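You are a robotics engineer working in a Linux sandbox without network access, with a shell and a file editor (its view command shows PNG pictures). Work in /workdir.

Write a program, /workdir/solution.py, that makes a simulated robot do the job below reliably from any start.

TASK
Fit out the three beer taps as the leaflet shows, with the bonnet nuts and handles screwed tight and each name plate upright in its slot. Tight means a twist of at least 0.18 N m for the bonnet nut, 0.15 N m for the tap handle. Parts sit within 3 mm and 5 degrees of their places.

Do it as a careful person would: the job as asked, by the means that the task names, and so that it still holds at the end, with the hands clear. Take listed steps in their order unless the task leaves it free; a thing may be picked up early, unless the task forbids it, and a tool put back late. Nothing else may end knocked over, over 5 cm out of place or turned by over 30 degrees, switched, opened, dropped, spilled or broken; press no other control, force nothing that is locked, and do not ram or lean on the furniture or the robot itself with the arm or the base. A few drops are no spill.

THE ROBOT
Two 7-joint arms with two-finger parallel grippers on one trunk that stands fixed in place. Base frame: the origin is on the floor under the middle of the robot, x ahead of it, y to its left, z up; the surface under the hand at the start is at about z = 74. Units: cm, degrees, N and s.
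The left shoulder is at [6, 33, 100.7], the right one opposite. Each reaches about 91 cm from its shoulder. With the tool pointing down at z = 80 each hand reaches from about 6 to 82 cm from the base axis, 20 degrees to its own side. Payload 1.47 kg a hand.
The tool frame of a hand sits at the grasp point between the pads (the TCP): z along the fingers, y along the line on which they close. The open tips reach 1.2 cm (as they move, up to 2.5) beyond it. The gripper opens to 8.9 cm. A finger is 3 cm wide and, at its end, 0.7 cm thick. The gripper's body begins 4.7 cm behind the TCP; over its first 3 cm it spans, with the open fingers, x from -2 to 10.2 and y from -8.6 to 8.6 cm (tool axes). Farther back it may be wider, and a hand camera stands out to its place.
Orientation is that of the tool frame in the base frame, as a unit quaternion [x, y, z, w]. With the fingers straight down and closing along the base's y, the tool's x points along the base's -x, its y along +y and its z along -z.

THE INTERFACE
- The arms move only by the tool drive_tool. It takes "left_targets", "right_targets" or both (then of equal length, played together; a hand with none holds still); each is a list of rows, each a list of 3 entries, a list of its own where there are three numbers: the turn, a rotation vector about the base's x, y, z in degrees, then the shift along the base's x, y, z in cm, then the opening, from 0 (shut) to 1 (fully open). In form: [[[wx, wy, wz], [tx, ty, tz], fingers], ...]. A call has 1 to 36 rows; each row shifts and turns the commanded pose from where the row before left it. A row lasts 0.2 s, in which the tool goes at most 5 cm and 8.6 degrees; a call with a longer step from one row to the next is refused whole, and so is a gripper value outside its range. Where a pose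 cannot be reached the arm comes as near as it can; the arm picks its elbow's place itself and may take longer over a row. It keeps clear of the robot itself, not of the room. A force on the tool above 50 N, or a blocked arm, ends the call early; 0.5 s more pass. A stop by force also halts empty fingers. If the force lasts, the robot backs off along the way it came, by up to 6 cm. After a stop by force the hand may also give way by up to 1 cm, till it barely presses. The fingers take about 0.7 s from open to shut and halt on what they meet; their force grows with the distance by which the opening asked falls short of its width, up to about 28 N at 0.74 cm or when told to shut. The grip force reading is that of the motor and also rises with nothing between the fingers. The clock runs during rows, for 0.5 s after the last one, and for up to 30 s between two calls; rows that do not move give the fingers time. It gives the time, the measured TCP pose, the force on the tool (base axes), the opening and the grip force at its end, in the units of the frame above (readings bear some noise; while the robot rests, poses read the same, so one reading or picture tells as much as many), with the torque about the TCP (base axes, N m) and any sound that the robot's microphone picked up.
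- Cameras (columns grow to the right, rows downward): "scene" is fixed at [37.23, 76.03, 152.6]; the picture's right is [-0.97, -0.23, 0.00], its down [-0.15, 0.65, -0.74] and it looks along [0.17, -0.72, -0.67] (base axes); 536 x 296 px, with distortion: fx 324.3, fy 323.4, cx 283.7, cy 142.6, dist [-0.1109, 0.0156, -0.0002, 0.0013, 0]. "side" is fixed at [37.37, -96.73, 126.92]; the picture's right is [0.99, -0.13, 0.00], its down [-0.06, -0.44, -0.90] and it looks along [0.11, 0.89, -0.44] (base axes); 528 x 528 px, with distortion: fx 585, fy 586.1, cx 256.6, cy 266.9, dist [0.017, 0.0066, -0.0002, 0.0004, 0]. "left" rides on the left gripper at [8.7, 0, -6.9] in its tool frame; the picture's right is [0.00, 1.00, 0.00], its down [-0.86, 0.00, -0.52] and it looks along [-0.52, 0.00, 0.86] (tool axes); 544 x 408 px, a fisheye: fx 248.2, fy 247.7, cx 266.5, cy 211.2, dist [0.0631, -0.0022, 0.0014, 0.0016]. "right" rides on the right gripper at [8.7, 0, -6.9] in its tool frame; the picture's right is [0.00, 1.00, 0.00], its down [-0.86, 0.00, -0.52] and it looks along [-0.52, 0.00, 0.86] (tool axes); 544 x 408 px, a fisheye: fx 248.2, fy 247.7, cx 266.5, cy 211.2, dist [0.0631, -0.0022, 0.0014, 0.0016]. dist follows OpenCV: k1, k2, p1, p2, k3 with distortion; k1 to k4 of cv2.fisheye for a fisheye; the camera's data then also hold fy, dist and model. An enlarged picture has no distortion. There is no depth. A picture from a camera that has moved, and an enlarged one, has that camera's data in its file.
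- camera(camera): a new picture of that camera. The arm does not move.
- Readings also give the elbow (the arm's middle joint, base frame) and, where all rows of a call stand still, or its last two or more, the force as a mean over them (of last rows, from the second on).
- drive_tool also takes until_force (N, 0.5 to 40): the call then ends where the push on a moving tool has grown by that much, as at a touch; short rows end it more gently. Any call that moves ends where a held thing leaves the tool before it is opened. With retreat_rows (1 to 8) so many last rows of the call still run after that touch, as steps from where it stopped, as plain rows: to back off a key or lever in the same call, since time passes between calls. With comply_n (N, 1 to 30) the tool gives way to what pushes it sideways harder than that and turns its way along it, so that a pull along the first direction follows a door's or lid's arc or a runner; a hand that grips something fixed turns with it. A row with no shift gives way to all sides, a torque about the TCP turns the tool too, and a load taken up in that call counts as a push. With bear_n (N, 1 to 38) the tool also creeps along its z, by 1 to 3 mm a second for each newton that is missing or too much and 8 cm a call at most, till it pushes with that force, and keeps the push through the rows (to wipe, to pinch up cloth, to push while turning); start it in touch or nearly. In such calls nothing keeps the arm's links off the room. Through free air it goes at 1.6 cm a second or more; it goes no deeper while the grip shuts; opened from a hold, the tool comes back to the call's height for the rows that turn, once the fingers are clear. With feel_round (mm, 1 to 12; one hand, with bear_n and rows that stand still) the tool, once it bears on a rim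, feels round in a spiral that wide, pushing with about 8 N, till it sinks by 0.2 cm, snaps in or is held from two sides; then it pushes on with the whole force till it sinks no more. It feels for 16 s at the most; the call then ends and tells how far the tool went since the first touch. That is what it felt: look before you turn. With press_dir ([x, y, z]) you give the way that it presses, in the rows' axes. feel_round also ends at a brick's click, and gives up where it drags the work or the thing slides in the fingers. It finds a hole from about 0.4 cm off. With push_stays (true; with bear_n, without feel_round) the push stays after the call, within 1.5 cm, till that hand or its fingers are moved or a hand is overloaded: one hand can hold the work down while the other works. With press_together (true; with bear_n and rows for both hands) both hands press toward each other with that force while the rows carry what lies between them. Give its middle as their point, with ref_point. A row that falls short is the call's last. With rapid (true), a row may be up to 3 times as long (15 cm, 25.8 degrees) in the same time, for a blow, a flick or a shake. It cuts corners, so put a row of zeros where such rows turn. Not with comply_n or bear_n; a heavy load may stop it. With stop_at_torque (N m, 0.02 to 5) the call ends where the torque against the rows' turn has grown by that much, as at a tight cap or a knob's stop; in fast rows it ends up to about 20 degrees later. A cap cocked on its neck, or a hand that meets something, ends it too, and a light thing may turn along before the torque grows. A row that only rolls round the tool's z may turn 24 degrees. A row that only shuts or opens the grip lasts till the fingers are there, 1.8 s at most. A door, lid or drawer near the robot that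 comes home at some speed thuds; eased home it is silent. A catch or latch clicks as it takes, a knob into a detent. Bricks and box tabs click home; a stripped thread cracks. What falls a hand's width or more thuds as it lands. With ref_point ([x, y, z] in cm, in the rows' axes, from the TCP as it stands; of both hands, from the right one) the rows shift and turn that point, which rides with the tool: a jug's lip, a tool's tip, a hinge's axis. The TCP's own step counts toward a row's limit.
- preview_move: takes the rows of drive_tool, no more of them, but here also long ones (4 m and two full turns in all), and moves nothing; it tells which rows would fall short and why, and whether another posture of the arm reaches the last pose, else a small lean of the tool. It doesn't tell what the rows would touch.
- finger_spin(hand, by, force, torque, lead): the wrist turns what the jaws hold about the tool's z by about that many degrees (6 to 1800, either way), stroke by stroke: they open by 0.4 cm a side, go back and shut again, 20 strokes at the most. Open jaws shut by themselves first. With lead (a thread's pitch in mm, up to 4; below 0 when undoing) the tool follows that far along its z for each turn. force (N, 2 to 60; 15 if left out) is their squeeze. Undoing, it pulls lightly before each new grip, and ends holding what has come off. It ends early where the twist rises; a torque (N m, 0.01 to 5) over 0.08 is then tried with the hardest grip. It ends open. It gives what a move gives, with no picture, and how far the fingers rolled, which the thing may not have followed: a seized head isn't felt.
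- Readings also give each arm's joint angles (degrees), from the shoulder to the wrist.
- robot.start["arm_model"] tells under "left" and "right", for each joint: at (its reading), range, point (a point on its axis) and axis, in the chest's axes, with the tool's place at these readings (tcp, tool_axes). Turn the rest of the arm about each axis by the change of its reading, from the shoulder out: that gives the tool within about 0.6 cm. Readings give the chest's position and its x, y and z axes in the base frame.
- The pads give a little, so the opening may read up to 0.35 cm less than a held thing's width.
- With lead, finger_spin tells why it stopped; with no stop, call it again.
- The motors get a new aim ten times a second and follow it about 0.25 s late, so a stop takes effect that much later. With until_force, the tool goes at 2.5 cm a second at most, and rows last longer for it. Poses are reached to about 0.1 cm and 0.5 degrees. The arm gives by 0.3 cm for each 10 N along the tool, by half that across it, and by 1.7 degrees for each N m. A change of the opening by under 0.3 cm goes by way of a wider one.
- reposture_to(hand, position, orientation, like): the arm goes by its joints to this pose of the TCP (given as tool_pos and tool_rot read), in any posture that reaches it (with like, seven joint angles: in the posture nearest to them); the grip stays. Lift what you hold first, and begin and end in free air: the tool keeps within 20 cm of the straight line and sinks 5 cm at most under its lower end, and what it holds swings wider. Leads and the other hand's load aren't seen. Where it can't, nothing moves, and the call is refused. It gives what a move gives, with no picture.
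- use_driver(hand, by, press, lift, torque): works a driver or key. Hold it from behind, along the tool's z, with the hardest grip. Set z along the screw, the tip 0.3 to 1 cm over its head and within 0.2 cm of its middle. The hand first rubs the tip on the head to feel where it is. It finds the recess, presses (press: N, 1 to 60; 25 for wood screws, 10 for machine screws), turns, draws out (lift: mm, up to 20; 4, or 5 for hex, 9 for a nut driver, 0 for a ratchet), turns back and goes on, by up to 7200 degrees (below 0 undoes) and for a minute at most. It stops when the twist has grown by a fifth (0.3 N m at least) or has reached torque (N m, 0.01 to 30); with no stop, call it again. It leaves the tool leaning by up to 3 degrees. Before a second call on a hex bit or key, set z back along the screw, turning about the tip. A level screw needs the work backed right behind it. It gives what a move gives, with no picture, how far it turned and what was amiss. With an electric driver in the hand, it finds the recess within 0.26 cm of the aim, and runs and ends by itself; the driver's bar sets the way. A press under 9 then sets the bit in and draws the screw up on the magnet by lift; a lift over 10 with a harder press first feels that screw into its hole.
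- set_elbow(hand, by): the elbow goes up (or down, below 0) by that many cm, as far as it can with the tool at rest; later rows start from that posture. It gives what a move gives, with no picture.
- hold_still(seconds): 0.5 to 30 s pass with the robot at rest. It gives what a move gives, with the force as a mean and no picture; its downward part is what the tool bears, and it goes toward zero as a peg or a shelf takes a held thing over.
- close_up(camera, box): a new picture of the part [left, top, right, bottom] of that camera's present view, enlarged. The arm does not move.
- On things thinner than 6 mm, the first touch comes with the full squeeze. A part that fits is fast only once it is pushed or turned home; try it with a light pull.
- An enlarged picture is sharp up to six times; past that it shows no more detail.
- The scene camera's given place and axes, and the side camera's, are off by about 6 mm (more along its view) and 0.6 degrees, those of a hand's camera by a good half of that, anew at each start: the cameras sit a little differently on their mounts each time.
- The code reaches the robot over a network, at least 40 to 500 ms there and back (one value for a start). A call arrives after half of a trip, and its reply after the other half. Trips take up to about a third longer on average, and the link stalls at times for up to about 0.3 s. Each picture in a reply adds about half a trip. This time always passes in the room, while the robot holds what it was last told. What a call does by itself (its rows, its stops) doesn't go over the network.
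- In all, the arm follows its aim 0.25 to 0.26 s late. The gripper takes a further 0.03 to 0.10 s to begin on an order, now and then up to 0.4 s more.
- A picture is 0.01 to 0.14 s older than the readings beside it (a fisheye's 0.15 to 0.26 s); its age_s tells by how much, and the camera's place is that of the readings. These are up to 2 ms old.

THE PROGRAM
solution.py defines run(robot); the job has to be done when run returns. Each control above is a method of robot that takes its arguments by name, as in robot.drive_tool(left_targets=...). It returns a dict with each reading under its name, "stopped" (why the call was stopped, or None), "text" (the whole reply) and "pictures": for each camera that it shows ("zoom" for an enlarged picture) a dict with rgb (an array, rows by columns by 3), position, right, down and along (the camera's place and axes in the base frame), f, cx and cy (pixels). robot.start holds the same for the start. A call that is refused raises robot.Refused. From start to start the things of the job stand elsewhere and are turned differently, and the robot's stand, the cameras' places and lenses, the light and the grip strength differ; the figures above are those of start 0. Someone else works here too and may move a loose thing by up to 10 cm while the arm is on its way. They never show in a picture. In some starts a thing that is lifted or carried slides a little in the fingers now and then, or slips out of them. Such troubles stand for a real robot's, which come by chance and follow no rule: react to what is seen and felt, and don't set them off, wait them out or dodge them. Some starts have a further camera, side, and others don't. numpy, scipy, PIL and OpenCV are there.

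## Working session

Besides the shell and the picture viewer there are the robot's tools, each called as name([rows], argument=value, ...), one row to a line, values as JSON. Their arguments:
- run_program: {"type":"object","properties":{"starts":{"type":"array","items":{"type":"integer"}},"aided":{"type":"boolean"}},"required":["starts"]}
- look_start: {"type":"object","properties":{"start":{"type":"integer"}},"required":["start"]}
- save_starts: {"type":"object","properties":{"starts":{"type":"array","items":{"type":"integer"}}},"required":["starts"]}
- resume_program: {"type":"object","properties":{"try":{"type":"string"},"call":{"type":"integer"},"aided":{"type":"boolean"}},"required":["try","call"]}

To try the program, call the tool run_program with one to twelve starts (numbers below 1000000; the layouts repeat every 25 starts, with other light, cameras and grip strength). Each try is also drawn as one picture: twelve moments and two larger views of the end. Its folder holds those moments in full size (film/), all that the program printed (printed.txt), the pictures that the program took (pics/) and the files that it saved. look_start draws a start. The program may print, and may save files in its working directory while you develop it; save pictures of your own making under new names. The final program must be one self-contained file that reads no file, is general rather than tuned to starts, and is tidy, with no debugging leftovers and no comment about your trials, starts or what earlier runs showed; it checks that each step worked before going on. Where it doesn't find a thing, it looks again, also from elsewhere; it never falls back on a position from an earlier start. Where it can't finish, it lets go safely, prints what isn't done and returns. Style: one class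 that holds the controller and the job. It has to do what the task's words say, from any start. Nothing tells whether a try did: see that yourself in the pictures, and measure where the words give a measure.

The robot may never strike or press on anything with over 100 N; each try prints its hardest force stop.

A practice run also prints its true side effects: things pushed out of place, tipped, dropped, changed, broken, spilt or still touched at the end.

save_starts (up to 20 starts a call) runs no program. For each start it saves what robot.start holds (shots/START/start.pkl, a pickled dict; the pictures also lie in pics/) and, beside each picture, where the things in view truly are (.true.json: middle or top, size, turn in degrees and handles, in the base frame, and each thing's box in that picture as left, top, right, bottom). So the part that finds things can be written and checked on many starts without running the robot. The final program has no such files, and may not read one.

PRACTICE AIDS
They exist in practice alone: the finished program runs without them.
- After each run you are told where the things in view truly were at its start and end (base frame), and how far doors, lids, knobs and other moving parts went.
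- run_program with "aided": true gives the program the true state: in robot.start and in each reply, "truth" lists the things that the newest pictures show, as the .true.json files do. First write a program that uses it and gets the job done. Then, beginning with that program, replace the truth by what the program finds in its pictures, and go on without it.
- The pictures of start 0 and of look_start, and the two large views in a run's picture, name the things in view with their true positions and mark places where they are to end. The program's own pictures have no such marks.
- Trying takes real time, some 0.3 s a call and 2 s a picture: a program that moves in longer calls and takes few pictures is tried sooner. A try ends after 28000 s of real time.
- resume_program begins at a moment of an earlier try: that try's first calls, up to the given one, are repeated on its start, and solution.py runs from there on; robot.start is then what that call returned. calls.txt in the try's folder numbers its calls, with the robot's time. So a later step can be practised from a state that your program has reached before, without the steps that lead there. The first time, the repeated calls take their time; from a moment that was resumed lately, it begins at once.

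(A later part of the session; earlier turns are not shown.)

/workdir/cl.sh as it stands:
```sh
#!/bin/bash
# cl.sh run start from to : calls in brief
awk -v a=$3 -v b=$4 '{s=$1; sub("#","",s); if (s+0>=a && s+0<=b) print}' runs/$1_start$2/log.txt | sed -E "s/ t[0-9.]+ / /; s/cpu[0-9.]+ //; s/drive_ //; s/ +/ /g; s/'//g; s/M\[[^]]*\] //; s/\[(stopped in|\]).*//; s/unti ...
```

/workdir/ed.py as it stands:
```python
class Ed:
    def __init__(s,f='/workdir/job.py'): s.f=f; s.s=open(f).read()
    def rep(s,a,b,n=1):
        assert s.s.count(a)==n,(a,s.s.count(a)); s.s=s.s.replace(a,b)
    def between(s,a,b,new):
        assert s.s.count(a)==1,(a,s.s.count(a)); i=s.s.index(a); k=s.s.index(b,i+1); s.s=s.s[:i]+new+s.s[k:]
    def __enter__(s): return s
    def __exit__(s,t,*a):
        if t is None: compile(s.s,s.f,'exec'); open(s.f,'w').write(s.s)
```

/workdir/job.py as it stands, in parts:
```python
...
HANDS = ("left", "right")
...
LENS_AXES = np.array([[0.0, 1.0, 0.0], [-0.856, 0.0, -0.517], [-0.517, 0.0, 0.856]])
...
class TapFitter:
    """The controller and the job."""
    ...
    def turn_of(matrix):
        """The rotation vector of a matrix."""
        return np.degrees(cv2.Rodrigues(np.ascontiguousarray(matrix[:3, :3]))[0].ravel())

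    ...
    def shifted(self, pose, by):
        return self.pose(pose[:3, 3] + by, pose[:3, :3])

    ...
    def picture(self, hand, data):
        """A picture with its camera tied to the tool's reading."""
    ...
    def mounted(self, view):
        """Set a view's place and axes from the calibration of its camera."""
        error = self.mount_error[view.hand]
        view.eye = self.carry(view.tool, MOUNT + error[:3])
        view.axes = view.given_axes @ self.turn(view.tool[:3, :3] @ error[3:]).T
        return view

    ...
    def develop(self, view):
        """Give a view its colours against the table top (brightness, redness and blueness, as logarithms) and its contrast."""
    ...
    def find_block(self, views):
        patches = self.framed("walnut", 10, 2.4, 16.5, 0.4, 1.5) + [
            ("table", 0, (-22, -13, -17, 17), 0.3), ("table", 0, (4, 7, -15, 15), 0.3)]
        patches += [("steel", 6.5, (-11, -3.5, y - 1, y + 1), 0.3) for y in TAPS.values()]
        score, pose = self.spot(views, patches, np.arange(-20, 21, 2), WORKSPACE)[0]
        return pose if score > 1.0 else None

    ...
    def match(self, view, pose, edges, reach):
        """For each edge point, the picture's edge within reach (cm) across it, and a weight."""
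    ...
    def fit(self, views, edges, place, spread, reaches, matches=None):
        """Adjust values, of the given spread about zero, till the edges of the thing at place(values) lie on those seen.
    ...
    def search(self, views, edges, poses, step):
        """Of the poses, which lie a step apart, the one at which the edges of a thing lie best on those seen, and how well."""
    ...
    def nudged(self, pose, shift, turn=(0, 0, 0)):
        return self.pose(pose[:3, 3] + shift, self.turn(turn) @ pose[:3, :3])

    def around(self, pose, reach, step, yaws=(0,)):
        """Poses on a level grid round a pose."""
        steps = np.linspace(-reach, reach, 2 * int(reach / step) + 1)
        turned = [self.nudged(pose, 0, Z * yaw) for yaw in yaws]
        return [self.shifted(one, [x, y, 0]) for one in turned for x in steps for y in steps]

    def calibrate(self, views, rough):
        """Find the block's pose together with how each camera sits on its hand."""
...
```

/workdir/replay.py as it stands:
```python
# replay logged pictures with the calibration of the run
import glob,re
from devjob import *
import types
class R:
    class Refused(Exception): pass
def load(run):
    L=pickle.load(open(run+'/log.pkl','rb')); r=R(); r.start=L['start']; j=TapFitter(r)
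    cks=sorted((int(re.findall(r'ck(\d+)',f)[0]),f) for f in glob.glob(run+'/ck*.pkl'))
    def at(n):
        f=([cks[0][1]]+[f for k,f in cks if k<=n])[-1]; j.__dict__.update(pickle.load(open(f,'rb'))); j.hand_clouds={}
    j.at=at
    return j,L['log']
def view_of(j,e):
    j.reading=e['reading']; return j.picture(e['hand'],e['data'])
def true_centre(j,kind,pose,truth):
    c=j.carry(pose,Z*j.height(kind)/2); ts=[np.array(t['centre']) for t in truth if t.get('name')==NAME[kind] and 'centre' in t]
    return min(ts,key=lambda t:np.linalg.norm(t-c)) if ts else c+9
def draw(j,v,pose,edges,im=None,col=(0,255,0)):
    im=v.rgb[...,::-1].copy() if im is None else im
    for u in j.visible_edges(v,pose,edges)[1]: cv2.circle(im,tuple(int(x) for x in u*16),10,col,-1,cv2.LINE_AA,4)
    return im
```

```bash
cd /workdir; cat > cal1.py <<'E'
from replay import *
np.set_printoptions(precision=2,suppress=True,linewidth=200)
A=[]
for run in sorted(glob.glob('runs/03[5678]_*')):
    f=sorted((int(re.findall(r'ck(\d+)',f)[0]),f) for f in glob.glob(run+'/ck*.pkl'))
    if not f: continue
    d=pickle.load(open(f[0][1],'rb')); m=d['mount_error']; A+= [m['left'],m['right']]
    puts=[[float(x) for x in s.split()] for s in re.findall(r'put plate \[(.*?)\]',open(run+'/log.txt').read())]
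    rail=re.findall(r'put rail (\[.*?\])',open(run+'/log.txt').read())
    if '038' in run or np.abs(np.r_[m['left'],m['right']]).max()>0.9 or len(puts)>3: print(run[5:],m['left'],m['right'],[p[2] for p in puts][:5],rail[:1])
A=np.array(A); print(A.mean(0),A.std(0),np.abs(A).max(0))
E
python3 cal1.py; sed -n 1,60p devjob.py | cut -c1-220
```

```text
036_start139 [-0.64 -0.01  0.34 -0.42 -0.04  0.41] [ 0.01  0.18 -0.1  -0.07 -0.05  0.42] [0.0, 0.08, 0.06, -0.05] ['[0.05 0.08 0.  ]']
036_start144 [ 0.23  0.17 -0.44  0.11  0.46  0.31] [ 0.57 -0.14 -0.44  0.15 -0.97  0.25] [0.02, -0.25, 0.05] ['[-0.06  0.02  0.05]']
036_start147 [-0.51  0.09  0.92 -0.16 -0.18 -0.14] [ 0.4   0.21 -0.05 -0.3   0.17 -0.13] [0.02, 0.04, 0.08] ['[0.03 0.03 0.09]']
038_start155 [-0.45  0.18 -0.13 -0.05  0.16  0.35] [-0.17  0.11  0.04  0.02  0.06  0.32] [0.05, 0.03, 0.12] ['[-0.02  0.04  0.02]']
038_start156 [ 0.04 -0.03 -0.14 -0.03  0.12  0.46] [ 0.23 -0.08 -0.55 -0.43 -0.21  0.08] [0.05, 0.06, 0.07] ['[0.03 0.06 0.06]']
038_start157 [-0.36  0.04 -0.03  0.09 -0.19 -0.25] [-0.04  0.12  0.29 -0.33 -0.24 -0.22] [-0.02, -0.0, 0.11] ['[-0.03  0.05  0.  ]']
038_start166 [ 0.06  0.04 -0.65 -0.19  0.25 -0.06] [ 0.19 -0.25  0.56 -0.26  0.18  0.12] [0.09, 0.07, 0.08] ['[-0.02 -0.01  0.08]']
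038_start167 [ 0.29  0.22 -0.37  0.44 -0.33  0.08] [ 0.43 -0.14  0.14 -0.27  0.22 -0.08] [0.05, 0.04, 0.08] ['[-0.01 -0.02  0.09]']
038_start168 [ 0.02 -0.06 -0.01  0.42 -0.1   0.18] [ 0.09 -0.23  0.27 -0.01  0.03 -0.01] [-0.02, 0.0, -0.02] ['[ 0.   -0.05 -0.01]']
038_start169 [-0.13 -0.24 -0.11  0.2   0.27  0.09] [-0.   -0.31  0.01 -0.4   0.01  0.17] [-0.0, 0.05, 0.01] ['[0.01 0.07 0.02]']
038_start170 [-0.27  0.16 -0.56  0.1  -0.03  0.57] [-0.7   0.59  0.56  0.34  0.3   0.9 ] [-0.02, 0.78, 0.79, 0.8, 0.77] ['[ 0.2   0.08 -0.22]']
038_start171 [-0.19  0.09 -0.18 -0.13 -0.4   0.44] [ 0.38  0.2  -0.32  0.13 -0.27  0.19] [0.04, 0.03, 0.05] ['[ 0.11 -0.    0.05]']
038_start172 [ 0.29  0.01 -0.01  0.33 -0.59  0.1 ] [-0.07 -0.16 -0.29 -0.12  0.08 -0.27] [0.08, 0.07, 0.09] ['[-0.05  0.11  0.02]']
038_start173 [-0.57  0.38  0.48  0.02  0.04  0.29] [ 0.58 -0.06 -0.4   0.02 -0.13  0.33] [0.05, 0.09, 0.08] ['[0.03 0.08 0.06]']
038_start174 [ 0.07  0.01  0.02  0.16 -0.1  -0.14] [-0.13  0.14 -0.32 -0.17 -0.12  0.05] [0.09, 0.09, 0.04] ['[ 0.08  0.21 -0.17]']
[-0.02  0.01 -0.   -0.02 -0.03  0.04] [0.31 0.21 0.33 0.24 0.27 0.26] [0.7  0.59 0.92 0.57 0.97 0.9 ]
import sys,time,pickle,os,traceback; sys.path.insert(0,'/workdir')
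from job import *
np.set_printoptions(suppress=True,precision=2,linewidth=220)
NAME={'rail':'slotted oak rail','plate':'name plate','handle':'tap handle','washer':'ball washer','nut':'bonnet nut','collar':'lever collar'}
class Dev(TapFitter):
    cap=1500; limit=7000
    def __init__(s,robot,resume=None):
        s.robot=robot
        if resume:
            s.__dict__.update(pickle.load(open(resume,'rb'))); s.reading=robot.start; s.hand_clouds={}
        else:
            s.n=0; s.truth={}; s.views=[]; TapFitter.__init__(s,robot)
        s.t0=time.time(); s.out=open('log.txt','w'); s.views=[]; os.makedirs('ov',exist_ok=True); s.cpu=time.process_time()
    def call(s,name,**a):
        cpu=time.process_time()-s.cpu
        s.n+=1
        if s.n>s.cap or time.time()-s.t0>s.limit: raise KeyboardInterrupt('cap')
        try: r=TapFitter.call(s,name,**a)
        except Exception as e:
            s.note('REFUSED',name,e); raise
        s.cpu=time.process_time()
        if r.get('truth'): s.truth=r['truth']
        if r.get('pictures') and name in('camera','close_up') and a['camera'] in HANDS:
            s.last_pic=dict(n=s.n,hand=a['camera'],data=list(r['pictures'].values())[0],reading={k:v for k,v in s.reading.items() if k not in('pictures','arm_model','truth')})
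            s.views.append(s.last_pic)
        h='left' if 'left_targets' in a else 'right' if 'right_targets' in a else a.get('hand')
        if h and 'left_tool_pos' in r:
            o={k:v for k,v in a.items() if not k.endswith('targets') and k not in('position','orientation','like','hand')}
            T=s.tool(h); rel=T[:3,3]-(s.block[:3,3] if s.block is not None else 0)
            print(f"   #{s.n} t{r['clock']} cpu{cpu:.1f} {name[:6]} {h[0]} rows{len(a.get(h+'_targets',[]))} {o} rel{rel} z{T[:3,2]} op{r[h+'_opening']} F{r[h+'_force']} M{r[h+'_wrist_torque']} j{np.round(r[h+'_joint ang
        return r
    def msg(s): return [l for l in s.reading['text'].split('\n') if not l.startswith(('left_','right_','chest','clock','left joints','right joints','truth'))]
    def note(s,*w):
        if w[0]=='SETBACK': w=w[:2] if isinstance(w[2],s.Setback) else ('SETBACK BUG',traceback.format_exc())
        print(f'#{s.n} t{s.reading["clock"]}',*w,file=s.out,flush=True)
    def true_error(s,part,pose):
        c=s.middle(part,pose); ts=[np.array(t['centre'])-c for t in (s.truth or []) if t.get('name')==NAME[part.kind] and 'centre' in t]
        return min(ts,key=np.linalg.norm) if ts else None
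    def seen_at(s,v,part,pose,edges,share):
        im=cv2.resize(v.rgb[...,::-1],None,fx=1,fy=1)
        for u in s.visible_edges(v,pose,edges)[1]: cv2.circle(im,tuple(int(x) for x in u*16),12,(0,255,0),-1,cv2.LINE_AA,4)
        cv2.putText(im,f'{s.n} {part.kind} {share:.2f}',(5,20),0,.6,(0,0,255),2)
        cv2.imwrite(f'ov/{s.n:04d}_{part.kind}.jpg',im)
        held=any(part is p for p in s.load.values()); old=v.tool@part.in_hand if held else part.pose
        s.last_pic.update(kind=part.kind,held=held,old=old,pose=pose,truth=s.truth)
        s.note('seen',part.kind,'held' if held else '',f'{share:.2f}','moved',pose[:3,3]-old[:3,3],s.turn_of(pose@np.linalg.inv(old)),'true',s.true_error(part,pose))
    def checkpoint(s,tag):
        pickle.dump({k:v for k,v in s.__dict__.items() if k not in('robot','out','views','reading','hand_clouds','last_pic')},open(f'ck{s.n}.pkl','wb'))
        s.note('=====',tag)
    def attempt(s,step,*a,**k):
        if step.__name__ in('fit_part',): s.checkpoint(f'{step.__name__} '+' '.join(str(getattr(x,'kind',x)) for x in a))
        return TapFitter.attempt(s,step,*a,**k)
    def save(s):
        pickle.dump(dict(start=s.robot.start,log=s.views),open('log.pkl','wb'))
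def go(robot,resume=None,body=None):
    j=Dev(robot,resume)
    try: body(j) if body else j.work()
    except BaseException as e:
        j.note(traceback.format_exc()); print('ERR',j.n,repr(e)[:200])
    j.save()
```

```bash
cd /workdir; cat > cal2.py <<'E'
from replay import *
run=sys.argv[1]
j,L=load(run); j.at(0); block=j.block.copy(); me=dict(j.mount_error)
first=min(int(re.findall(r'ck(\d+)',f)[0]) for f in glob.glob(run+'/ck*.pkl'))
E=[e for e in L if e['n']<=first and 'kind' not in e and e['data'].get('model')!='fisheye'][:6]
V=[j.develop(view_of(j,e)) for e in E]
print(block[:3,3],j.turn_of(block))
ims=[]
for v,e in zip(V,E):
    p,s=j.fit([v],j.block_edges,lambda x:j.nudged(block,x[:3],x[3:]),[1e-3]*6,(0.1,))
    print(e['n'],v.hand,v.eye-block[:3,3],round(s,2))
    im=draw(j,v,block,j.block_edges); ims.append(cv2.resize(im,(520,520)))
while len(ims)<6: ims.append(ims[0]*0)
cv2.imwrite('m.png',np.vstack([np.hstack(ims[:3]),np.hstack(ims[3:6])]))
E
python3 cal2.py runs/038_start170; ./cl.sh 038 170 17 38 150
```

```text
[59.64 11.01 74.  ] [ 0.    0.   -0.32]
22 right [-22.94  -5.17  25.93] 0.43
25 right [ 1.9  -4.76 35.43] 0.69
28 right [-10.9  -22.87  29.38] 0.49
32 left [-23.65   7.07  26.33] 0.86
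35 left [ 2.1   3.58 36.43] 0.94
38 left [-8.76 24.22 30.69] 0.83
 #18 r rows15 rel[ 42.25 -15.74 103.94] z[-0.03 0.31 -0.95] op8.86 F[1.4, 0.3, 0.1] j[ 50 -22 -30 127 8 68 -102] 
 #20 r rows7 rel[-15.15 -8.97 21.02] z[ 0.5 0.38 -0.78] op8.86 F[-0.7, 0.2, 0.6] j[ 41 -5 -2 143 -23 3 -71] 
 #23 r rows18 rel[-4.88 -5.1 27.42] z[ 0.21 0.01 -0.98] op8.86 F[0.6, 0.3, 0.9] j[45 22 -5 83 -6 65 35] 
 #26 r rows16 rel[ -8.5 -13.6 25.94] z[ 0.29 0.27 -0.92] op8.86 F[-0.3, 0.3, -0.2] j[ 45 -1 -12 121 6 37 124] 
 #29 r rows14 rel[-26.08 -63.27 32.02] z[-0. 0. -1.] op8.86 F[0.2, 0.4, 0.3] j[ 22 -40 -41 126 -25 87 81] 
 #30 l rows11 rel[-13.95 9.14 21.58] z[ 0.45 -0.38 -0.81] op8.87 F[-1.3, 0.3, 0.3] j[ 44 -30 -32 158 3 16 -137] 
 #33 l rows20 rel[-4.73 4.99 27.26] z[ 0.21 -0.02 -0.98] op8.87 F[-0.3, -0.8, -0.4] j[ 20 0 0 113 -4 55 12] 
 #36 l rows15 rel[-7.75 14.02 26.06] z[ 0.29 -0.29 -0.91] op8.87 F[-0.2, -0.7, -0.3] j[ 10 -14 -5 132 20 44 80] 
#38 ===== fit_part rail None
```

View /workdir/m.png

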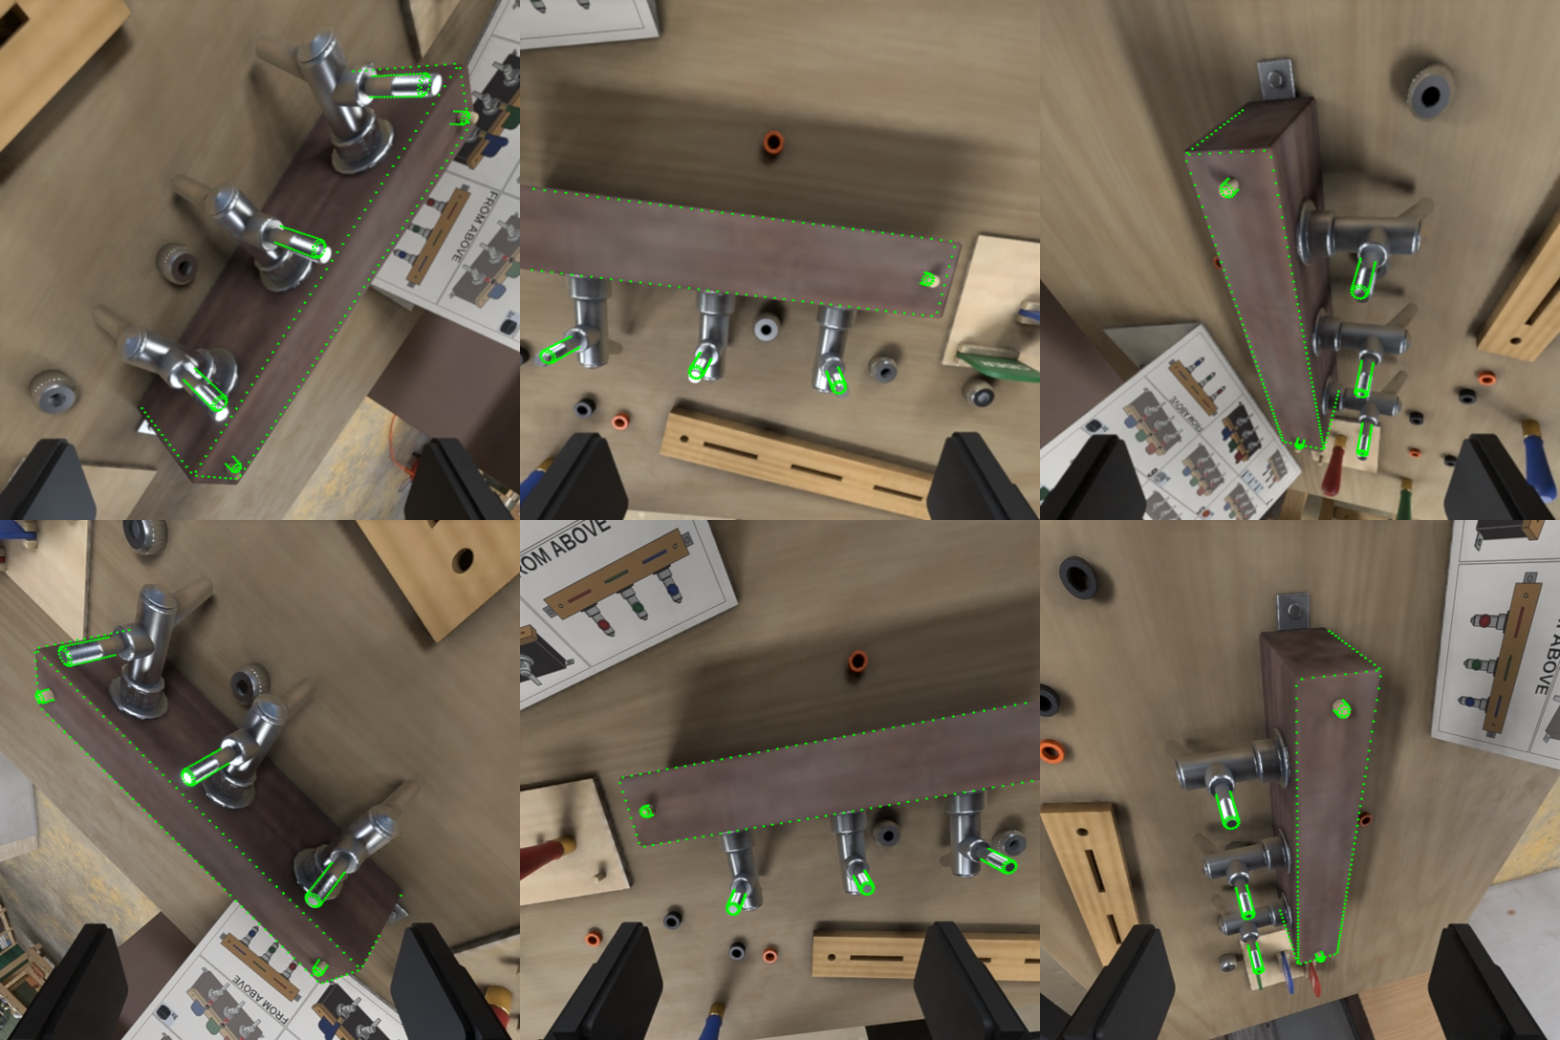

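```bash
cd /workdir; python3 - <<'E'
from ed import Ed
with Ed() as e:
    e.between('''    def calibrate(self, views, rough):''','''    # ------------------------------------------------------------------ routes''','''    def calibrate(self, views, rough):
        """Find the block's pose together with how each camera sits on its hand.

        Returns the pose and the share of the block's edges that the worse camera bears out."""
        def place(values):
            self.mount_error = {hand: np.r_[error[:3] @ LENS_AXES, error[3:]] for hand, error in zip(HANDS, values[3:].reshape(2, 6))}
            for view in views:
                self.mounted(view)
            return self.nudged(rough, [*values[:2], 0], Z * values[2])

        def fitted(view, near, spread, reaches):
            return self.fit([view], self.block_edges, lambda values: self.nudged(near, values[:3], values[3:]), spread, reaches)

        matches = []
        for view in views:
            near, _ = self.search([view], self.block_edges, self.around(rough, 2.2, 0.2, np.arange(-5, 5.1)), 0.2)
            fits = [fitted(view, self.shifted(near, view.axes[2] * depth), [0.3] * 3 + [0.5] * 3, (0.5, 0.3, 0.2, 0.12))
                    for depth in (0, 0.9, -0.9, 1.8, -1.8)]
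            matches.append(self.match(view, max(fits, key=lambda result: result[1])[0], self.block_edges, 0.1))
        pose, _ = self.fit(views, self.block_edges, place, [1, 1, 2] + ([0.2, 0.2, 0.4] + [0.25] * 3) * 2,
                           (2.0, 0.2, 0.12, 0.08), matches)
        shares = {hand: [fitted(view, pose, [0.01] * 6, [0.1])[1] for view in views if view.hand == hand] for hand in HANDS}
        return pose, min(np.mean(shares[hand] or 0) for hand in HANDS)

''')
E
grep -n -A3 "# ---.* routes" job.py | head; cat > cal3.py <<'E'
from replay import *
for run in sum((sorted(glob.glob('runs/'+a+'*')) for a in sys.argv[1:]),[]):
    j,L=load(run); j.at(0); block=j.block.copy(); me=dict(j.mount_error)
    first=min(int(re.findall(r'ck(\d+)',f)[0]) for f in glob.glob(run+'/ck*.pkl'))
    j.mount_error={h:np.zeros(6) for h in HANDS}
    E=[]
    for e in L:
        if 'kind' in e or e['n']>45: break
        E.append(e)
    j.reading=j.robot.start
    W=[j.develop(j.picture(h,j.lens[h])) for h in HANDS]+[j.develop(view_of(j,e)) for e in E if e['data'].get('model')=='fisheye' and e['n']<22]
    V=[j.develop(view_of(j,e)) for e in E if e['data'].get('model')!='fisheye'][:6]
    rough=j.find_block(W); t=time.time()
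    p,s=j.calibrate(V,rough)
    print(run[5:8],run[14:],len(V),f'{time.time()-t:.0f}s {s:.2f}',p[:2,3],j.turn_of(p)[2].round(2),'d',np.abs(p[:2,3]-block[:2,3]).max().round(2),[np.abs(j.mount_error[h]-me[h]).max().round(2).item() for h in HANDS],[(j.mount_error[h][:3]@LENS_AXES[2]).round(2).item() for h in HANDS],flush=True)
E
(timeout 550 python3 cal3.py 037 035 > c1.txt 2>&1 &  timeout 550 python3 cal3.py 038 036 > c2.txt 2>&1; wait); cat c2.txt c1.txt
```

```text
798:    # ------------------------------------------------------------------ routes
799-
800-    def obstacles(self, without=(), skip=()):
801-        shapes = [shape for name, group in self.fixtures.items() if name not in skip for shape in group]
038 155 6 2s 0.15 [65.84  0.4 ] -3.45 d 1.16 [1.56, 3.38] [-1.96, -0.79]
038 156 6 2s 0.14 [60.68  2.27] 2.21 d 1.23 [1.16, 1.2] [0.33, 0.19]
038 157 6 3s 0.25 [57.54  0.71] 2.23 d 2.85 [2.14, 3.95] [-0.95, 1.4]
038 166 6 2s 0.17 [60.78  0.66] 5.65 d 1.14 [1.48, 1.73] [-2.32, -1.53]
038 167 6 1s 0.13 [83.98 39.16] 8.05 d 33.11 [1.1, 2.05] [-1.04, 2.68]
038 168 6 2s 0.19 [69.42 -8.6 ] -2.64 d 0.32 [0.96, 4.16] [-0.38, 0.27]
038 169 6 2s 0.20 [64.81 16.81] 3.37 d 0.77 [1.53, 2.21] [-0.61, -0.97]
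038 170 6 3s 0.29 [60.44 10.95] 1.49 d 0.8 [1.69, 2.26] [-0.29, -1.24]
038 171 6 2s 0.18 [62.32  1.87] -0.47 d 2.63 [3.21, 2.27] [0.3, 0.11]
038 172 6 1s 0.11 [87.07 30.39] 23.57 d 27.45 [1.96, 1.17] [1.49, 0.22]
038 173 6 3s 0.44 [65.02 16.22] 2.12 d 0.32 [0.97, 1.23] [0.41, -0.87]
038 174 6 2s 0.17 [70.47 -0.18] 1.3 d 1.22 [1.45, 2.24] [0.85, -0.38]
036 126 6 2s 0.21 [ 66.57 -15.29] -5.72 d 1.9 [2.68, 4.83] [-0.47, -1.51]
036 130 6 2s 0.23 [64.85  1.21] 3.74 d 0.2 [1.71, 1.61] [1.14, 1.56]
036 131 6 3s 0.49 [60.04  1.09] 1.74 d 0.35 [2.65, 1.43] [0.45, -1.15]
036 132 6 1s 0.00 [ 22.94 -10.44] 3.7 d 31.75 [0.15, 0.57] [-0.16, -0.15]
036 135 6 2s 0.13 [75.43 -3.32] 0.71 d 0.72 [1.82, 1.67] [-3.01, -0.64]
036 139 6 2s 0.18 [70.49 17.08] 0.64 d 1.06 [2.21, 2.05] [-2.28, -1.19]
036 141 6 2s 0.13 [61.43  0.36] 1.7 d 1.74 [2.63, 2.1] [-3.16, -0.24]
036 143 6 2s 0.22 [70.07 -7.74] 4.51 d 1.17 [1.19, 2.57] [0.16, -0.38]
036 144 6 2s 0.22 [65.6  16.75] -0.84 d 0.93 [0.78, 1.05] [-0.6, -1.62]
036 147 6 1s 0.18 [92.14 20.29] 5.34 d 32.45 [2.56, 1.39] [-1.56, -1.54]
036 148 6 3s 0.45 [64.91 15.88] -1.59 d 0.24 [1.26, 1.37] [-0.33, -0.87]
036 149 6 2s 0.23 [69.77  1.04] 1.43 d 0.08 [2.79, 1.48] [1.86, -0.52]
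037 150 6 2s 0.19 [66.53  1.36] -0.34 d 1.86 [2.32, 0.98] [-2.0, -0.63]
037 151 6 2s 0.23 [ 66.   -15.63] -0.32 d 1.64 [2.0, 3.41] [1.43, 0.17]
037 152 6 3s 0.42 [60.18 11.21] 1.93 d 0.56 [0.88, 2.07] [-0.16, 0.44]
037 153 6 2s 0.15 [65.73  6.52] 2.24 d 1.06 [2.11, 2.7] [0.18, -1.59]
037 154 6 2s 0.17 [65.49 -1.11] -2.27 d 2.12 [3.68, 2.86] [0.78, 1.6]
037 158 6 3s 0.19 [61.69 12.12] 5.07 d 2.03 [1.29, 1.61] [0.32, -0.91]
037 159 6 1s 0.10 [73.4 45.3] -0.58 d 39.24 [1.3, 1.01] [-0.62, 1.03]
037 160 6 2s 0.20 [75.92 -3.32] 0.16 d 1.24 [1.4, 1.47] [-1.05, -1.38]
037 161 6 2s 0.17 [65.67  1.88] 2.68 d 1.03 [1.19, 2.17] [-1.37, -1.15]
Traceback (most recent call last):
  File "/workdir/cal3.py", line 14, in <module>
    p,s=j.calibrate(V,rough)
        ~~~~~~~~~~~^^^^^^^^^
  File "/workdir/job.py", line 789, in calibrate
    near, _ = self.search([view], self.block_edges, self.around(rough, 2.2, 0.2, np.arange(-5, 5.1)), 0.2)
                                                    ~~~~~~~~~~~^^^^^^^^^^^^^^^^^^^^^^^^^^^^^^^^^^^^^
  File "/workdir/job.py", line 771, in around
    turned = [self.nudged(pose, 0, Z * yaw) for yaw in yaws]
              ~~~~~~~~~~~^^^^^^^^^^^^^^^^^^
  File "/workdir/job.py", line 766, in nudged
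    return self.pose(pose[:3, 3] + shift, self.turn(turn) @ pose[:3, :3])
                     ~~~~^^^^^^^
TypeError: 'NoneType' object is not subscriptable
```

```bash
cd /workdir; sed -n '/    def develop/,/    def occlude/p;/    def wide_view/,/    def survey/p;/    def find_block/,/    def find_furn/p' job.py; python3 - <<'E'
from replay import *
j,L=load('runs/038_start155')
print([(e['n'],e['hand'],e['data'].get('model'),e.get('kind')) for e in L[:18]])
E
```

```text
    def develop(self, view):
        """Give a view its colours against the table top (brightness, redness and blueness, as logarithms) and its contrast."""
        red, green, blue = cv2.split(np.log(cv2.GaussianBlur(view.rgb.astype(np.float32), (0, 0), 0.6) + 8))
        colours = cv2.merge([green, red - green, blue - green])
        pixels = self.project(view, self.grid((40, -45), (80, 45), TABLE, 1.0))
        table = self.sample(colours, pixels)[self.sample(view.depth, pixels) > 0]
        if view.fisheye is not None and view.eye[2] > 105 and len(table) > 800:
            self.table_colours[view.hand].append(np.median(table, axis=0))
        view.colours = colours - np.median(self.table_colours[view.hand][-5:], axis=0)
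        view.maps = {"busy": np.clip(cv2.morphologyEx(green, cv2.MORPH_GRADIENT, np.ones((5, 5))) / 0.4 - 0.3, 0, 1)}
        return view

    def occlude(self, views, shapes, blank=False):
    def find_block(self, views):
        patches = self.framed("walnut", 10, 2.4, 16.5, 0.4, 1.5) + [
            ("table", 0, (-22, -13, -17, 17), 0.3), ("table", 0, (4, 7, -15, 15), 0.3)]
        patches += [("steel", 6.5, (-11, -3.5, y - 1, y + 1), 0.3) for y in TAPS.values()]
        score, pose = self.spot(views, patches, np.arange(-20, 21, 2), WORKSPACE)[0]
        return pose if score > 1.0 else None

    def find_furniture(self, views):
    def wide_view(self, hand):
        return self.develop(self.snapshot(hand))

    def survey(self):
[(4, 'left', 'fisheye', None), (6, 'left', 'fisheye', None), (8, 'left', 'fisheye', None), (10, 'left', 'fisheye', None), (13, 'right', 'fisheye', None), (15, 'right', 'fisheye', None), (17, 'right', 'fisheye', None), (19, 'right', 'fisheye', None), (22, 'right', None, None), (25, 'right', None, None), (28, 'right', None, None), (34, 'left', None, None), (37, 'left', None, None), (40, 'left', None, None), (43, 'left', None, None), (46, 'left', None, 'handle'), (48, 'left', None, 'handle'), (56, 'left', None, 'handle')]
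```

```bash
cd /workdir; python3 - <<'E'
from replay import *
j,L=load('runs/038_start155')
W=[j.develop(j.picture(h,j.lens[h])) for h in HANDS]+[j.develop(view_of(j,e)) for e in L[:8]]
r=j.find_block(W); print(r[:3,3])
V=[j.develop(view_of(j,e)) for e in L[8:14]]
p,s=j.calibrate(V,r); print(p[:3,3],s,j.mount_error)
print(j.robot.start is j.reading)
j.at(0); print(j.mount_error, [k for k in j.__dict__])
E
```

```text
[65.  1. 74.]
[64.68  1.   74.  ] 0.8986729244109123 {'left': array([-0.45,  0.19, -0.13, -0.05,  0.17,  0.35]), 'right': array([-0.17,  0.11,  0.04,  0.02,  0.06,  0.32])}
False
{'left': array([-0.45,  0.18, -0.13, -0.05,  0.16,  0.35]), 'right': array([-0.17,  0.11,  0.04,  0.02,  0.06,  0.32])} ['robot', 'reading', 'mount_error', 'opening', 'lens', 'arm', 'table_colours', 'hand_clouds', 'random', 'block', 'load', 'missed', 'table', 'slots', 'fixtures', 'parts', 'at', 'n', 'truth', 't0', 'cpu']
```

```bash
cd /workdir; python3 - <<'E'
from replay import *
j,L=load('runs/038_start155')
k,_=load('runs/038_start155'); k.at(0)
for key in ('opening','table_colours','lens','arm','table','fixtures','load','block'):
    j,L=load('runs/038_start155'); setattr(j,key,getattr(k,key))
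    W=[j.develop(j.picture(h,j.lens[h])) for h in HANDS]+[j.develop(view_of(j,e)) for e in L[:8]]
    r=j.find_block(W)
    V=[j.develop(view_of(j,e)) for e in L[8:14]]
    p,s=j.calibrate(V,r); print(key,r[:3,3],p[:3,3],s)
E
python3 cal3.py 038_start155
```

```text
opening [65.  1. 74.] [64.68  1.   74.  ] 0.8986729244109123
table_colours [65.  1. 74.] [64.68  1.   74.  ] 0.8986729244109123
lens [65.  1. 74.] [64.68  1.   74.  ] 0.8986729244109123
arm [65.  1. 74.] [64.68  1.   74.  ] 0.8986729244109123
table [65.  1. 74.] [64.68  1.   74.  ] 0.8986729244109123
fixtures [66.5  0.5 84. ] [65.84  0.4  84.  ] 0.15378030796781694
load [65.  1. 74.] [64.68  1.   74.  ] 0.8986729244109123
block [65.  1. 74.] [64.68  1.   74.  ] 0.8986729244109123
038 155 6 2s 0.15 [65.84  0.4 ] -3.45 d 1.16 [1.56, 3.38] [-1.96, -0.79]
```

```bash
cd /workdir; sed -i 's/^    E=\[\]$/    E=[]; j.fixtures={}/' cal3.py; (timeout 550 python3 cal3.py 037 035 > c1.txt 2>&1 &  timeout 550 python3 cal3.py 038 036 > c2.txt 2>&1; wait); cat c2.txt c1.txt
```

```text
038 155 6 3s 0.90 [64.68  1.  ] -0.2 d 0.0 [0.0, 0.0] [0.13, 0.13]
038 156 6 3s 0.86 [59.64  1.04] -0.21 d 0.0 [0.01, 0.01] [-0.14, -0.6]
038 157 6 2s 0.88 [54.69  1.04] 0.01 d 0.0 [0.0, 0.0] [0.16, 0.27]
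038 166 6 3s 0.61 [59.64  1.18] 0.15 d 0.16 [0.72, 0.39] [-1.22, 0.3]
038 167 6 3s 0.85 [59.67  6.04] 0.04 d 0.0 [0.01, 0.02] [-0.47, -0.1]
038 168 6 3s 0.87 [69.7  -8.92] 0.09 d 0.0 [0.01, 0.0] [-0.02, 0.19]
038 169 6 3s 0.87 [64.64 16.04] -0.17 d 0.0 [0.0, 0.0] [-0.02, 0.01]
038 170 6 3s 0.79 [59.66 11.01] -0.21 d 0.02 [0.14, 0.66] [-0.33, 1.46]
038 171 6 3s 0.86 [59.68  1.01] -0.13 d 0.0 [0.0, 0.01] [-0.06, -0.48]
038 172 6 3s 0.87 [59.63  6.01] -0.1 d 0.02 [0.55, 0.12] [-0.23, -0.21]
038 173 6 3s 0.84 [64.69 16.01] -0.05 d 0.02 [0.44, 0.12] [0.77, -0.66]
038 174 6 3s 0.84 [69.65  1.04] -0.03 d 0.0 [0.01, 0.01] [-0.02, -0.21]
036 126 6 3s 0.88 [ 64.67 -14.01] -0.1 d 0.0 [0.0, 0.03] [0.29, 0.35]
036 130 6 3s 0.88 [64.66  1.02] 0.01 d 0.01 [0.04, 0.05] [0.19, 0.19]
036 131 6 3s 0.88 [59.68  1.01] -0.06 d 0.01 [0.02, 0.1] [0.01, -0.79]
036 132 6 3s 0.89 [54.69  1.07] 0.1 d 0.0 [0.0, 0.01] [-0.21, -0.71]
036 135 6 3s 0.84 [74.71 -3.97] 0.12 d 0.0 [0.07, 0.03] [-0.53, 0.34]
036 139 6 3s 0.86 [69.68 16.02] -0.07 d 0.0 [0.0, 0.0] [0.62, -0.09]
036 141 6 3s 0.90 [59.69  1.  ] -0.06 d 0.0 [0.0, 0.0] [-0.16, 0.17]
036 143 6 3s 0.86 [69.64 -8.9 ] 0.15 d 0.0 [0.0, 0.01] [0.15, 0.54]
036 144 6 3s 0.87 [64.71 16.03] -0.06 d 0.03 [0.18, 0.67] [-0.49, -0.83]
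036 147 6 3s 0.89 [59.7   6.03] 0.05 d 0.01 [0.15, 0.05] [1.15, -0.25]
036 148 6 3s 0.88 [64.67 16.03] -0.07 d 0.0 [0.0, 0.0] [-0.09, 0.17]
036 149 6 2s 0.85 [69.69  1.  ] -0.06 d 0.0 [0.01, 0.01] [-0.48, -0.51]
037 150 6 3s 0.88 [64.7   1.05] 0.04 d 0.02 [0.16, 0.58] [0.43, -0.17]
037 151 6 3s 0.87 [ 64.69 -14.01] -0.18 d 0.02 [0.31, 0.1] [0.61, -0.62]
037 152 6 3s 0.85 [59.67 11.01] -0.09 d 0.04 [0.4, 0.33] [-0.68, 0.13]
037 153 6 3s 0.88 [64.68  6.04] 0.06 d 0.0 [0.0, 0.0] [-0.04, -0.4]
037 154 6 3s 0.80 [64.68  1.  ] -0.11 d 0.01 [0.51, 0.06] [0.62, -0.01]
037 158 6 3s 0.83 [59.65 11.01] 0.14 d 0.02 [0.23, 0.15] [0.31, -0.05]
037 159 6 3s 0.88 [54.64  6.06] 0.12 d 0.01 [0.08, 0.1] [0.61, 0.45]
037 160 6 3s 0.83 [74.68 -3.97] -0.08 d 0.0 [0.01, 0.0] [-0.27, -0.37]
037 161 6 3s 0.82 [64.64  1.07] 0.04 d 0.0 [0.01, 0.0] [-0.13, 0.14]
037 162 6 3s 0.87 [59.68  6.07] -0.06 d 0.0 [0.0, 0.0] [0.06, -0.35]
037 163 6 3s 0.87 [54.69 11.  ] -0.03 d 0.0 [0.01, 0.0] [-0.08, -0.22]
037 165 6 3s 0.84 [64.71  6.03] -0.09 d 0.0 [0.0, 0.0] [0.24, -0.48]
035 100 6 3s 0.91 [64.72  1.01] -0.14 d 0.0 [0.0, 0.0] [-0.05, -0.15]
035 102 6 3s 0.88 [59.7  11.05] 0.07 d 0.0 [0.0, 0.04] [0.16, 0.52]
035 104 6 3s 0.80 [64.6   1.04] 0.21 d 0.03 [0.37, 0.18] [0.63, 0.07]
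035 105 6 3s 0.85 [64.67  1.  ] -0.12 d 0.0 [0.0, 0.0] [0.18, 0.5]
035 108 6 2s 0.86 [59.67 11.01] -0.03 d 0.0 [0.0, 0.0] [0.18, 0.05]
035 109 6 3s 0.83 [54.66  6.01] -0.15 d 0.03 [0.12, 0.05] [0.7, 0.38]
035 110 6 3s 0.85 [74.66 -3.95] 0.0 d 0.0 [0.0, 0.0] [-0.65, -0.08]
035 111 6 3s 0.87 [64.67  1.03] -0.05 d 0.02 [0.4, 0.12] [-0.41, 0.8]
035 117 6 3s 0.73 [59.65  6.03] 0.04 d 0.05 [0.4, 0.14] [-0.59, 0.92]
035 120 6 2s 0.89 [59.65 10.99] -0.07 d 0.03 [0.2, 0.3] [0.15, 0.4]
035 121 6 2s 0.89 [59.67  1.03] -0.07 d 0.0 [0.01, 0.06] [0.21, -0.18]
035 123 6 3s 0.84 [64.64 15.98] -0.13 d 0.05 [0.32, 0.65] [0.33, -0.61]
```

```bash
cd /workdir; cat > calcache.py <<'E'
from replay import *
D={}
for run in sum((sorted(glob.glob('runs/'+a+'*')) for a in ('035','036','037','038')),[]):
    j,L=load(run); k,_=load(run); k.at(0)
    E=[]
    for e in L:
        if 'kind' in e or e['n']>45: break
        E.append(e)
    W=[j.develop(j.picture(h,j.lens[h])) for h in HANDS]+[j.develop(view_of(j,e)) for e in E if e['data'].get('model')=='fisheye' and e['n']<22]
    D[run[5:8]+'_'+run[14:]]=dict(start=j.robot.start,E=[e for e in E if e['data'].get('model')!='fisheye'][:6],rough=j.find_block(W),tc=j.table_colours,block=k.block,me=k.mount_error)
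pickle.dump(D,open('calcache.pkl','wb'))
E
timeout 500 python3 calcache.py; cat > cal4.py <<'E'
from replay import *
D=pickle.load(open('calcache.pkl','rb'))
def shares(j,V,pose):
    return [round(float(np.mean([j.fit([j.mounted(v)],j.block_edges,lambda x:j.nudged(pose,x[:3],x[3:]),[.001]*6,[.1])[1] for v in V if v.hand==h])),2) for h in HANDS]
part=int(sys.argv[1]); keys=sys.argv[2:]
for i,(name,d) in enumerate(D.items()):
    if i%2!=part or (keys and name not in keys): continue
    r=R(); r.start=d['start']; j=TapFitter(r); j.table_colours=d['tc']
    V=[j.develop(view_of(j,e)) for e in d['E']]
    t=time.time(); p,s=j.calibrate(V,d['rough']); t=time.time()-t; new=dict(j.mount_error); sn=shares(j,V,p)
    j.mount_error=d['me']; so=shares(j,V,d['block'])
    df=[np.abs(new[h]-d['me'][h]).max().round(2).item() for h in HANDS]
    if max(df)>0.12 or min(sn)<0.8: print(name,f'{t:.0f}s',so,sn,df,new['left'],new['right'],flush=True)
E
(python3 cal4.py 0 > c1.txt & python3 cal4.py 1 > c2.txt; wait); cat c1.txt c2.txt | sort
```

```text
035_104 3s [0.89, 0.86] [0.79, 0.87] [0.37, 0.18] [-0.08 -0.06  0.69  0.17 -0.11 -0.17] [-0.07 -0.3   0.04 -0.39  0.26 -0.13]
035_111 3s [0.82, 0.91] [0.86, 0.9] [0.4, 0.12] [ 0.25  0.14 -0.33  0.18 -0.01  0.53] [-0.65  0.23  0.55 -0.18  0.03 -0.  ]
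035_117 3s [0.85, 0.71] [0.73, 0.87] [0.4, 0.14] [-0.   -0.22 -0.69  0.33  0.    0.05] [-0.59 -0.01  0.72 -0.49 -0.1   0.08]
035_120 2s [0.9, 0.82] [0.89, 0.9] [0.2, 0.3] [-0.18  0.27  0.07 -0.07  0.21 -0.23] [-0.47  0.41  0.18 -0.2  -0.04 -0.18]
035_123 3s [0.83, 0.74] [0.83, 0.9] [0.32, 0.65] [-0.22  0.17  0.26  0.32  0.36  0.11] [ 0.31  0.26 -0.52 -0.01 -0.21  0.37]
036_144 2s [0.9, 0.75] [0.88, 0.85] [0.18, 0.67] [ 0.26  0.14 -0.42  0.12  0.44  0.14] [ 0.38 -0.19 -0.74  0.13 -0.3   0.1 ]
036_147 3s [0.84, 0.91] [0.88, 0.91] [0.15, 0.05] [-0.48  0.14  1.05 -0.06 -0.33 -0.08] [ 0.4   0.22 -0.05 -0.29  0.17 -0.08]
037_150 2s [0.91, 0.75] [0.89, 0.88] [0.16, 0.58] [-0.37 -0.21  0.28  0.2  -0.17 -0.02] [-0.26  0.2  -0.35 -0.26 -0.03 -0.12]
037_151 3s [0.86, 0.84] [0.91, 0.86] [0.31, 0.1] [-0.29  0.27  0.54 -0.09  0.09 -0.17] [ 0.49 -0.11 -0.42  0.11  0.02  0.08]
037_152 3s [0.77, 0.9] [0.87, 0.88] [0.4, 0.33] [ 0.55  0.1  -0.46 -0.03 -0.13  0.14] [-0.29 -0.16 -0.03  0.13  0.13 -0.15]
037_154 3s [0.87, 0.88] [0.79, 0.88] [0.51, 0.06] [-0.06 -0.01  0.68  0.13 -0.45  0.19] [-0.11  0.13 -0.07 -0.05  0.21  0.11]
037_158 3s [0.74, 0.9] [0.83, 0.89] [0.23, 0.15] [ 0.14  0.01  0.45  0.05 -0.23 -0.47] [ 0.47  0.03  0.22 -0.2  -0.1  -0.06]
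038_166 2s [0.87, 0.87] [0.63, 0.58] [0.72, 0.39] [ 0.09 -0.03 -1.37 -0.29  0.95 -0.14] [ 0.35 -0.34  0.57 -0.36 -0.2   0.11]
038_170 3s [0.88, 0.54] [0.88, 0.78] [0.14, 0.66] [-0.27  0.13 -0.55  0.08 -0.03  0.43] [-0.78  0.21  1.23 -0.15  0.23  0.29]
038_172 3s [0.74, 0.88] [0.87, 0.87] [0.55, 0.12] [ 0.12  0.06 -0.2   0.37 -0.05  0.24] [-0.06 -0.14 -0.29 -0.12  0.07 -0.15]
038_173 3s [0.84, 0.86] [0.83, 0.86] [0.44, 0.12] [-0.44  0.26  0.64 -0.17 -0.4   0.13] [ 0.63 -0.05 -0.38  0.05 -0.25  0.27]
```

```bash
cd /workdir; python3 - <<'E'
from ed import Ed
with Ed() as e:
    e.between('''    def calibrate(self, views, rough):''','''    # ------------------------------------------------------------------ routes''','''    def calibrate(self, views, rough):
        """Find the block's pose together with how each camera sits on its hand.

        Returns the pose and the share of the block's edges that the worse camera bears out."""
        def fitted(views, block, errors, reaches, matches=None):
            def place(values):
                self.mount_error = dict(zip(HANDS, errors + values[3:].reshape(2, 6)))
                for view in views:
                    self.mounted(view)
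                return self.nudged(block, [*values[:2], 0], Z * values[2])

            spread = [1, 1, 2] if matches else [0.03] * 3
            pose, share = self.fit(views, self.block_edges, place, spread + [0.25] * 12, reaches, matches)
            return share, pose, np.array(list(self.mount_error.values()))

        matches, shares = [], [0, 0]
        for view in views:
            near, _ = self.search([view], self.block_edges, self.around(rough, 1.8, 0.2, np.arange(-5, 5.1)), 0.2)
            near, _ = self.fit([view], self.block_edges, lambda values: self.nudged(near, values[:3], values[3:]),
                               [0.3] * 3 + [0.5] * 3, (0.3, 0.2, 0.12))
            matches.append(self.match(view, near, self.block_edges, 0.1))
        _, block, errors = fitted(views, rough, np.zeros((2, 6)), (2.0, 0.2, 0.12, 0.08), matches)
        for k, hand in [*enumerate(HANDS)] * 2:
            own = [view for view in views if view.hand == hand]
            if not own:
                return block, 0
            starts = [errors + np.r_[depth * LENS_AXES[2], 0, 0, 0] + self.random.normal(size=6) * [0.15, 0.15, 0.15, 0, 0, 0]
                      for depth in np.linspace(-1.2, 1.2, 7)]
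            fits = [fitted(own, block, start, (0.45, 0.3, 0.2, 0.2, 0.12, 0.08)) for start in (errors, 0 * errors, *starts)]
            shares[k], _, best = max(fitted(own, block, errors, (0.12, 0.08)), *fits, key=lambda result: result[0])
            errors[k] = best[k]
            _, block, errors = fitted(views, block, errors, (0.12, 0.08))
        return block, min(shares)

''')
E
sed -i 's/print(name,f.{t:.0f}s.,/print(name,f"{t:.0f}s {s:.2f}",/' cal4.py; (timeout 560 python3 cal4.py 0 > c1.txt & timeout 560 python3 cal4.py 1 > c2.txt; wait); cat c1.txt c2.txt | sort
```

```text
035_109 6s 0.88 [0.74, 0.84] [0.91, 0.83] [0.21, 0.09] [-0.43  0.06  0.66 -0.18  0.05  0.32] [-0.08  0.1   0.4  -0.42  0.04  0.27]
035_111 5s 0.91 [0.82, 0.91] [0.85, 0.9] [0.39, 0.1] [ 0.25  0.14 -0.34  0.18 -0.02  0.53] [-0.65  0.22  0.54 -0.19  0.03 -0.03]
035_117 6s 0.90 [0.85, 0.71] [0.84, 0.86] [0.06, 0.14] [ 0.03 -0.27 -0.38  0.25 -0.33  0.05] [-0.58 -0.02  0.72 -0.53 -0.12  0.12]
035_120 6s 0.92 [0.9, 0.82] [0.89, 0.9] [0.15, 0.32] [-0.19  0.28  0.07 -0.07  0.23 -0.18] [-0.47  0.43  0.18 -0.18 -0.03 -0.13]
035_123 5s 0.89 [0.83, 0.74] [0.81, 0.9] [0.19, 0.65] [-0.19  0.23  0.26  0.39  0.33  0.24] [ 0.31  0.3  -0.52  0.03 -0.22  0.49]
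036_126 6s 0.89 [0.88, 0.88] [0.87, 0.88] [0.02, 0.17] [-0.25 -0.28  0.19 -0.35 -0.07  0.32] [-0.13 -0.24  0.31 -0.69  0.11 -0.03]
036_144 5s 0.92 [0.9, 0.75] [0.88, 0.86] [0.13, 0.67] [ 0.25  0.16 -0.42  0.14  0.45  0.18] [ 0.38 -0.18 -0.74  0.15 -0.3   0.13]
036_147 5s 0.93 [0.84, 0.91] [0.88, 0.91] [0.16, 0.03] [-0.48  0.14  1.06 -0.05 -0.34 -0.09] [ 0.41  0.22 -0.05 -0.3   0.15 -0.1 ]
037_150 6s 0.92 [0.91, 0.75] [0.89, 0.87] [0.11, 0.59] [-0.38 -0.2   0.28  0.22 -0.15  0.03] [-0.26  0.22 -0.36 -0.23 -0.01 -0.09]
037_151 5s 0.89 [0.86, 0.84] [0.92, 0.86] [0.31, 0.12] [-0.29  0.28  0.54 -0.08  0.09 -0.18] [ 0.49 -0.13 -0.43  0.09  0.03  0.  ]
037_152 6s 0.90 [0.77, 0.9] [0.85, 0.89] [0.39, 0.26] [ 0.55  0.09 -0.46 -0.04 -0.15  0.1 ] [-0.3  -0.18 -0.04  0.11  0.16 -0.21]
037_158 5s 0.92 [0.74, 0.9] [0.84, 0.87] [0.13, 0.06] [ 0.1   0.06  0.35  0.07  0.02 -0.31] [ 0.48  0.05  0.22 -0.23 -0.12  0.1 ]
038_170 5s 0.87 [0.88, 0.54] [0.87, 0.83] [0.19, 0.77] [-0.26  0.11 -0.53  0.07 -0.03  0.37] [-0.66  0.21  1.34 -0.05 -0.04  0.17]
038_172 4s 0.89 [0.74, 0.88] [0.86, 0.87] [0.5, 0.06] [ 0.14  0.06 -0.2   0.36 -0.1   0.21] [-0.07 -0.17 -0.29 -0.15  0.09 -0.21]
```

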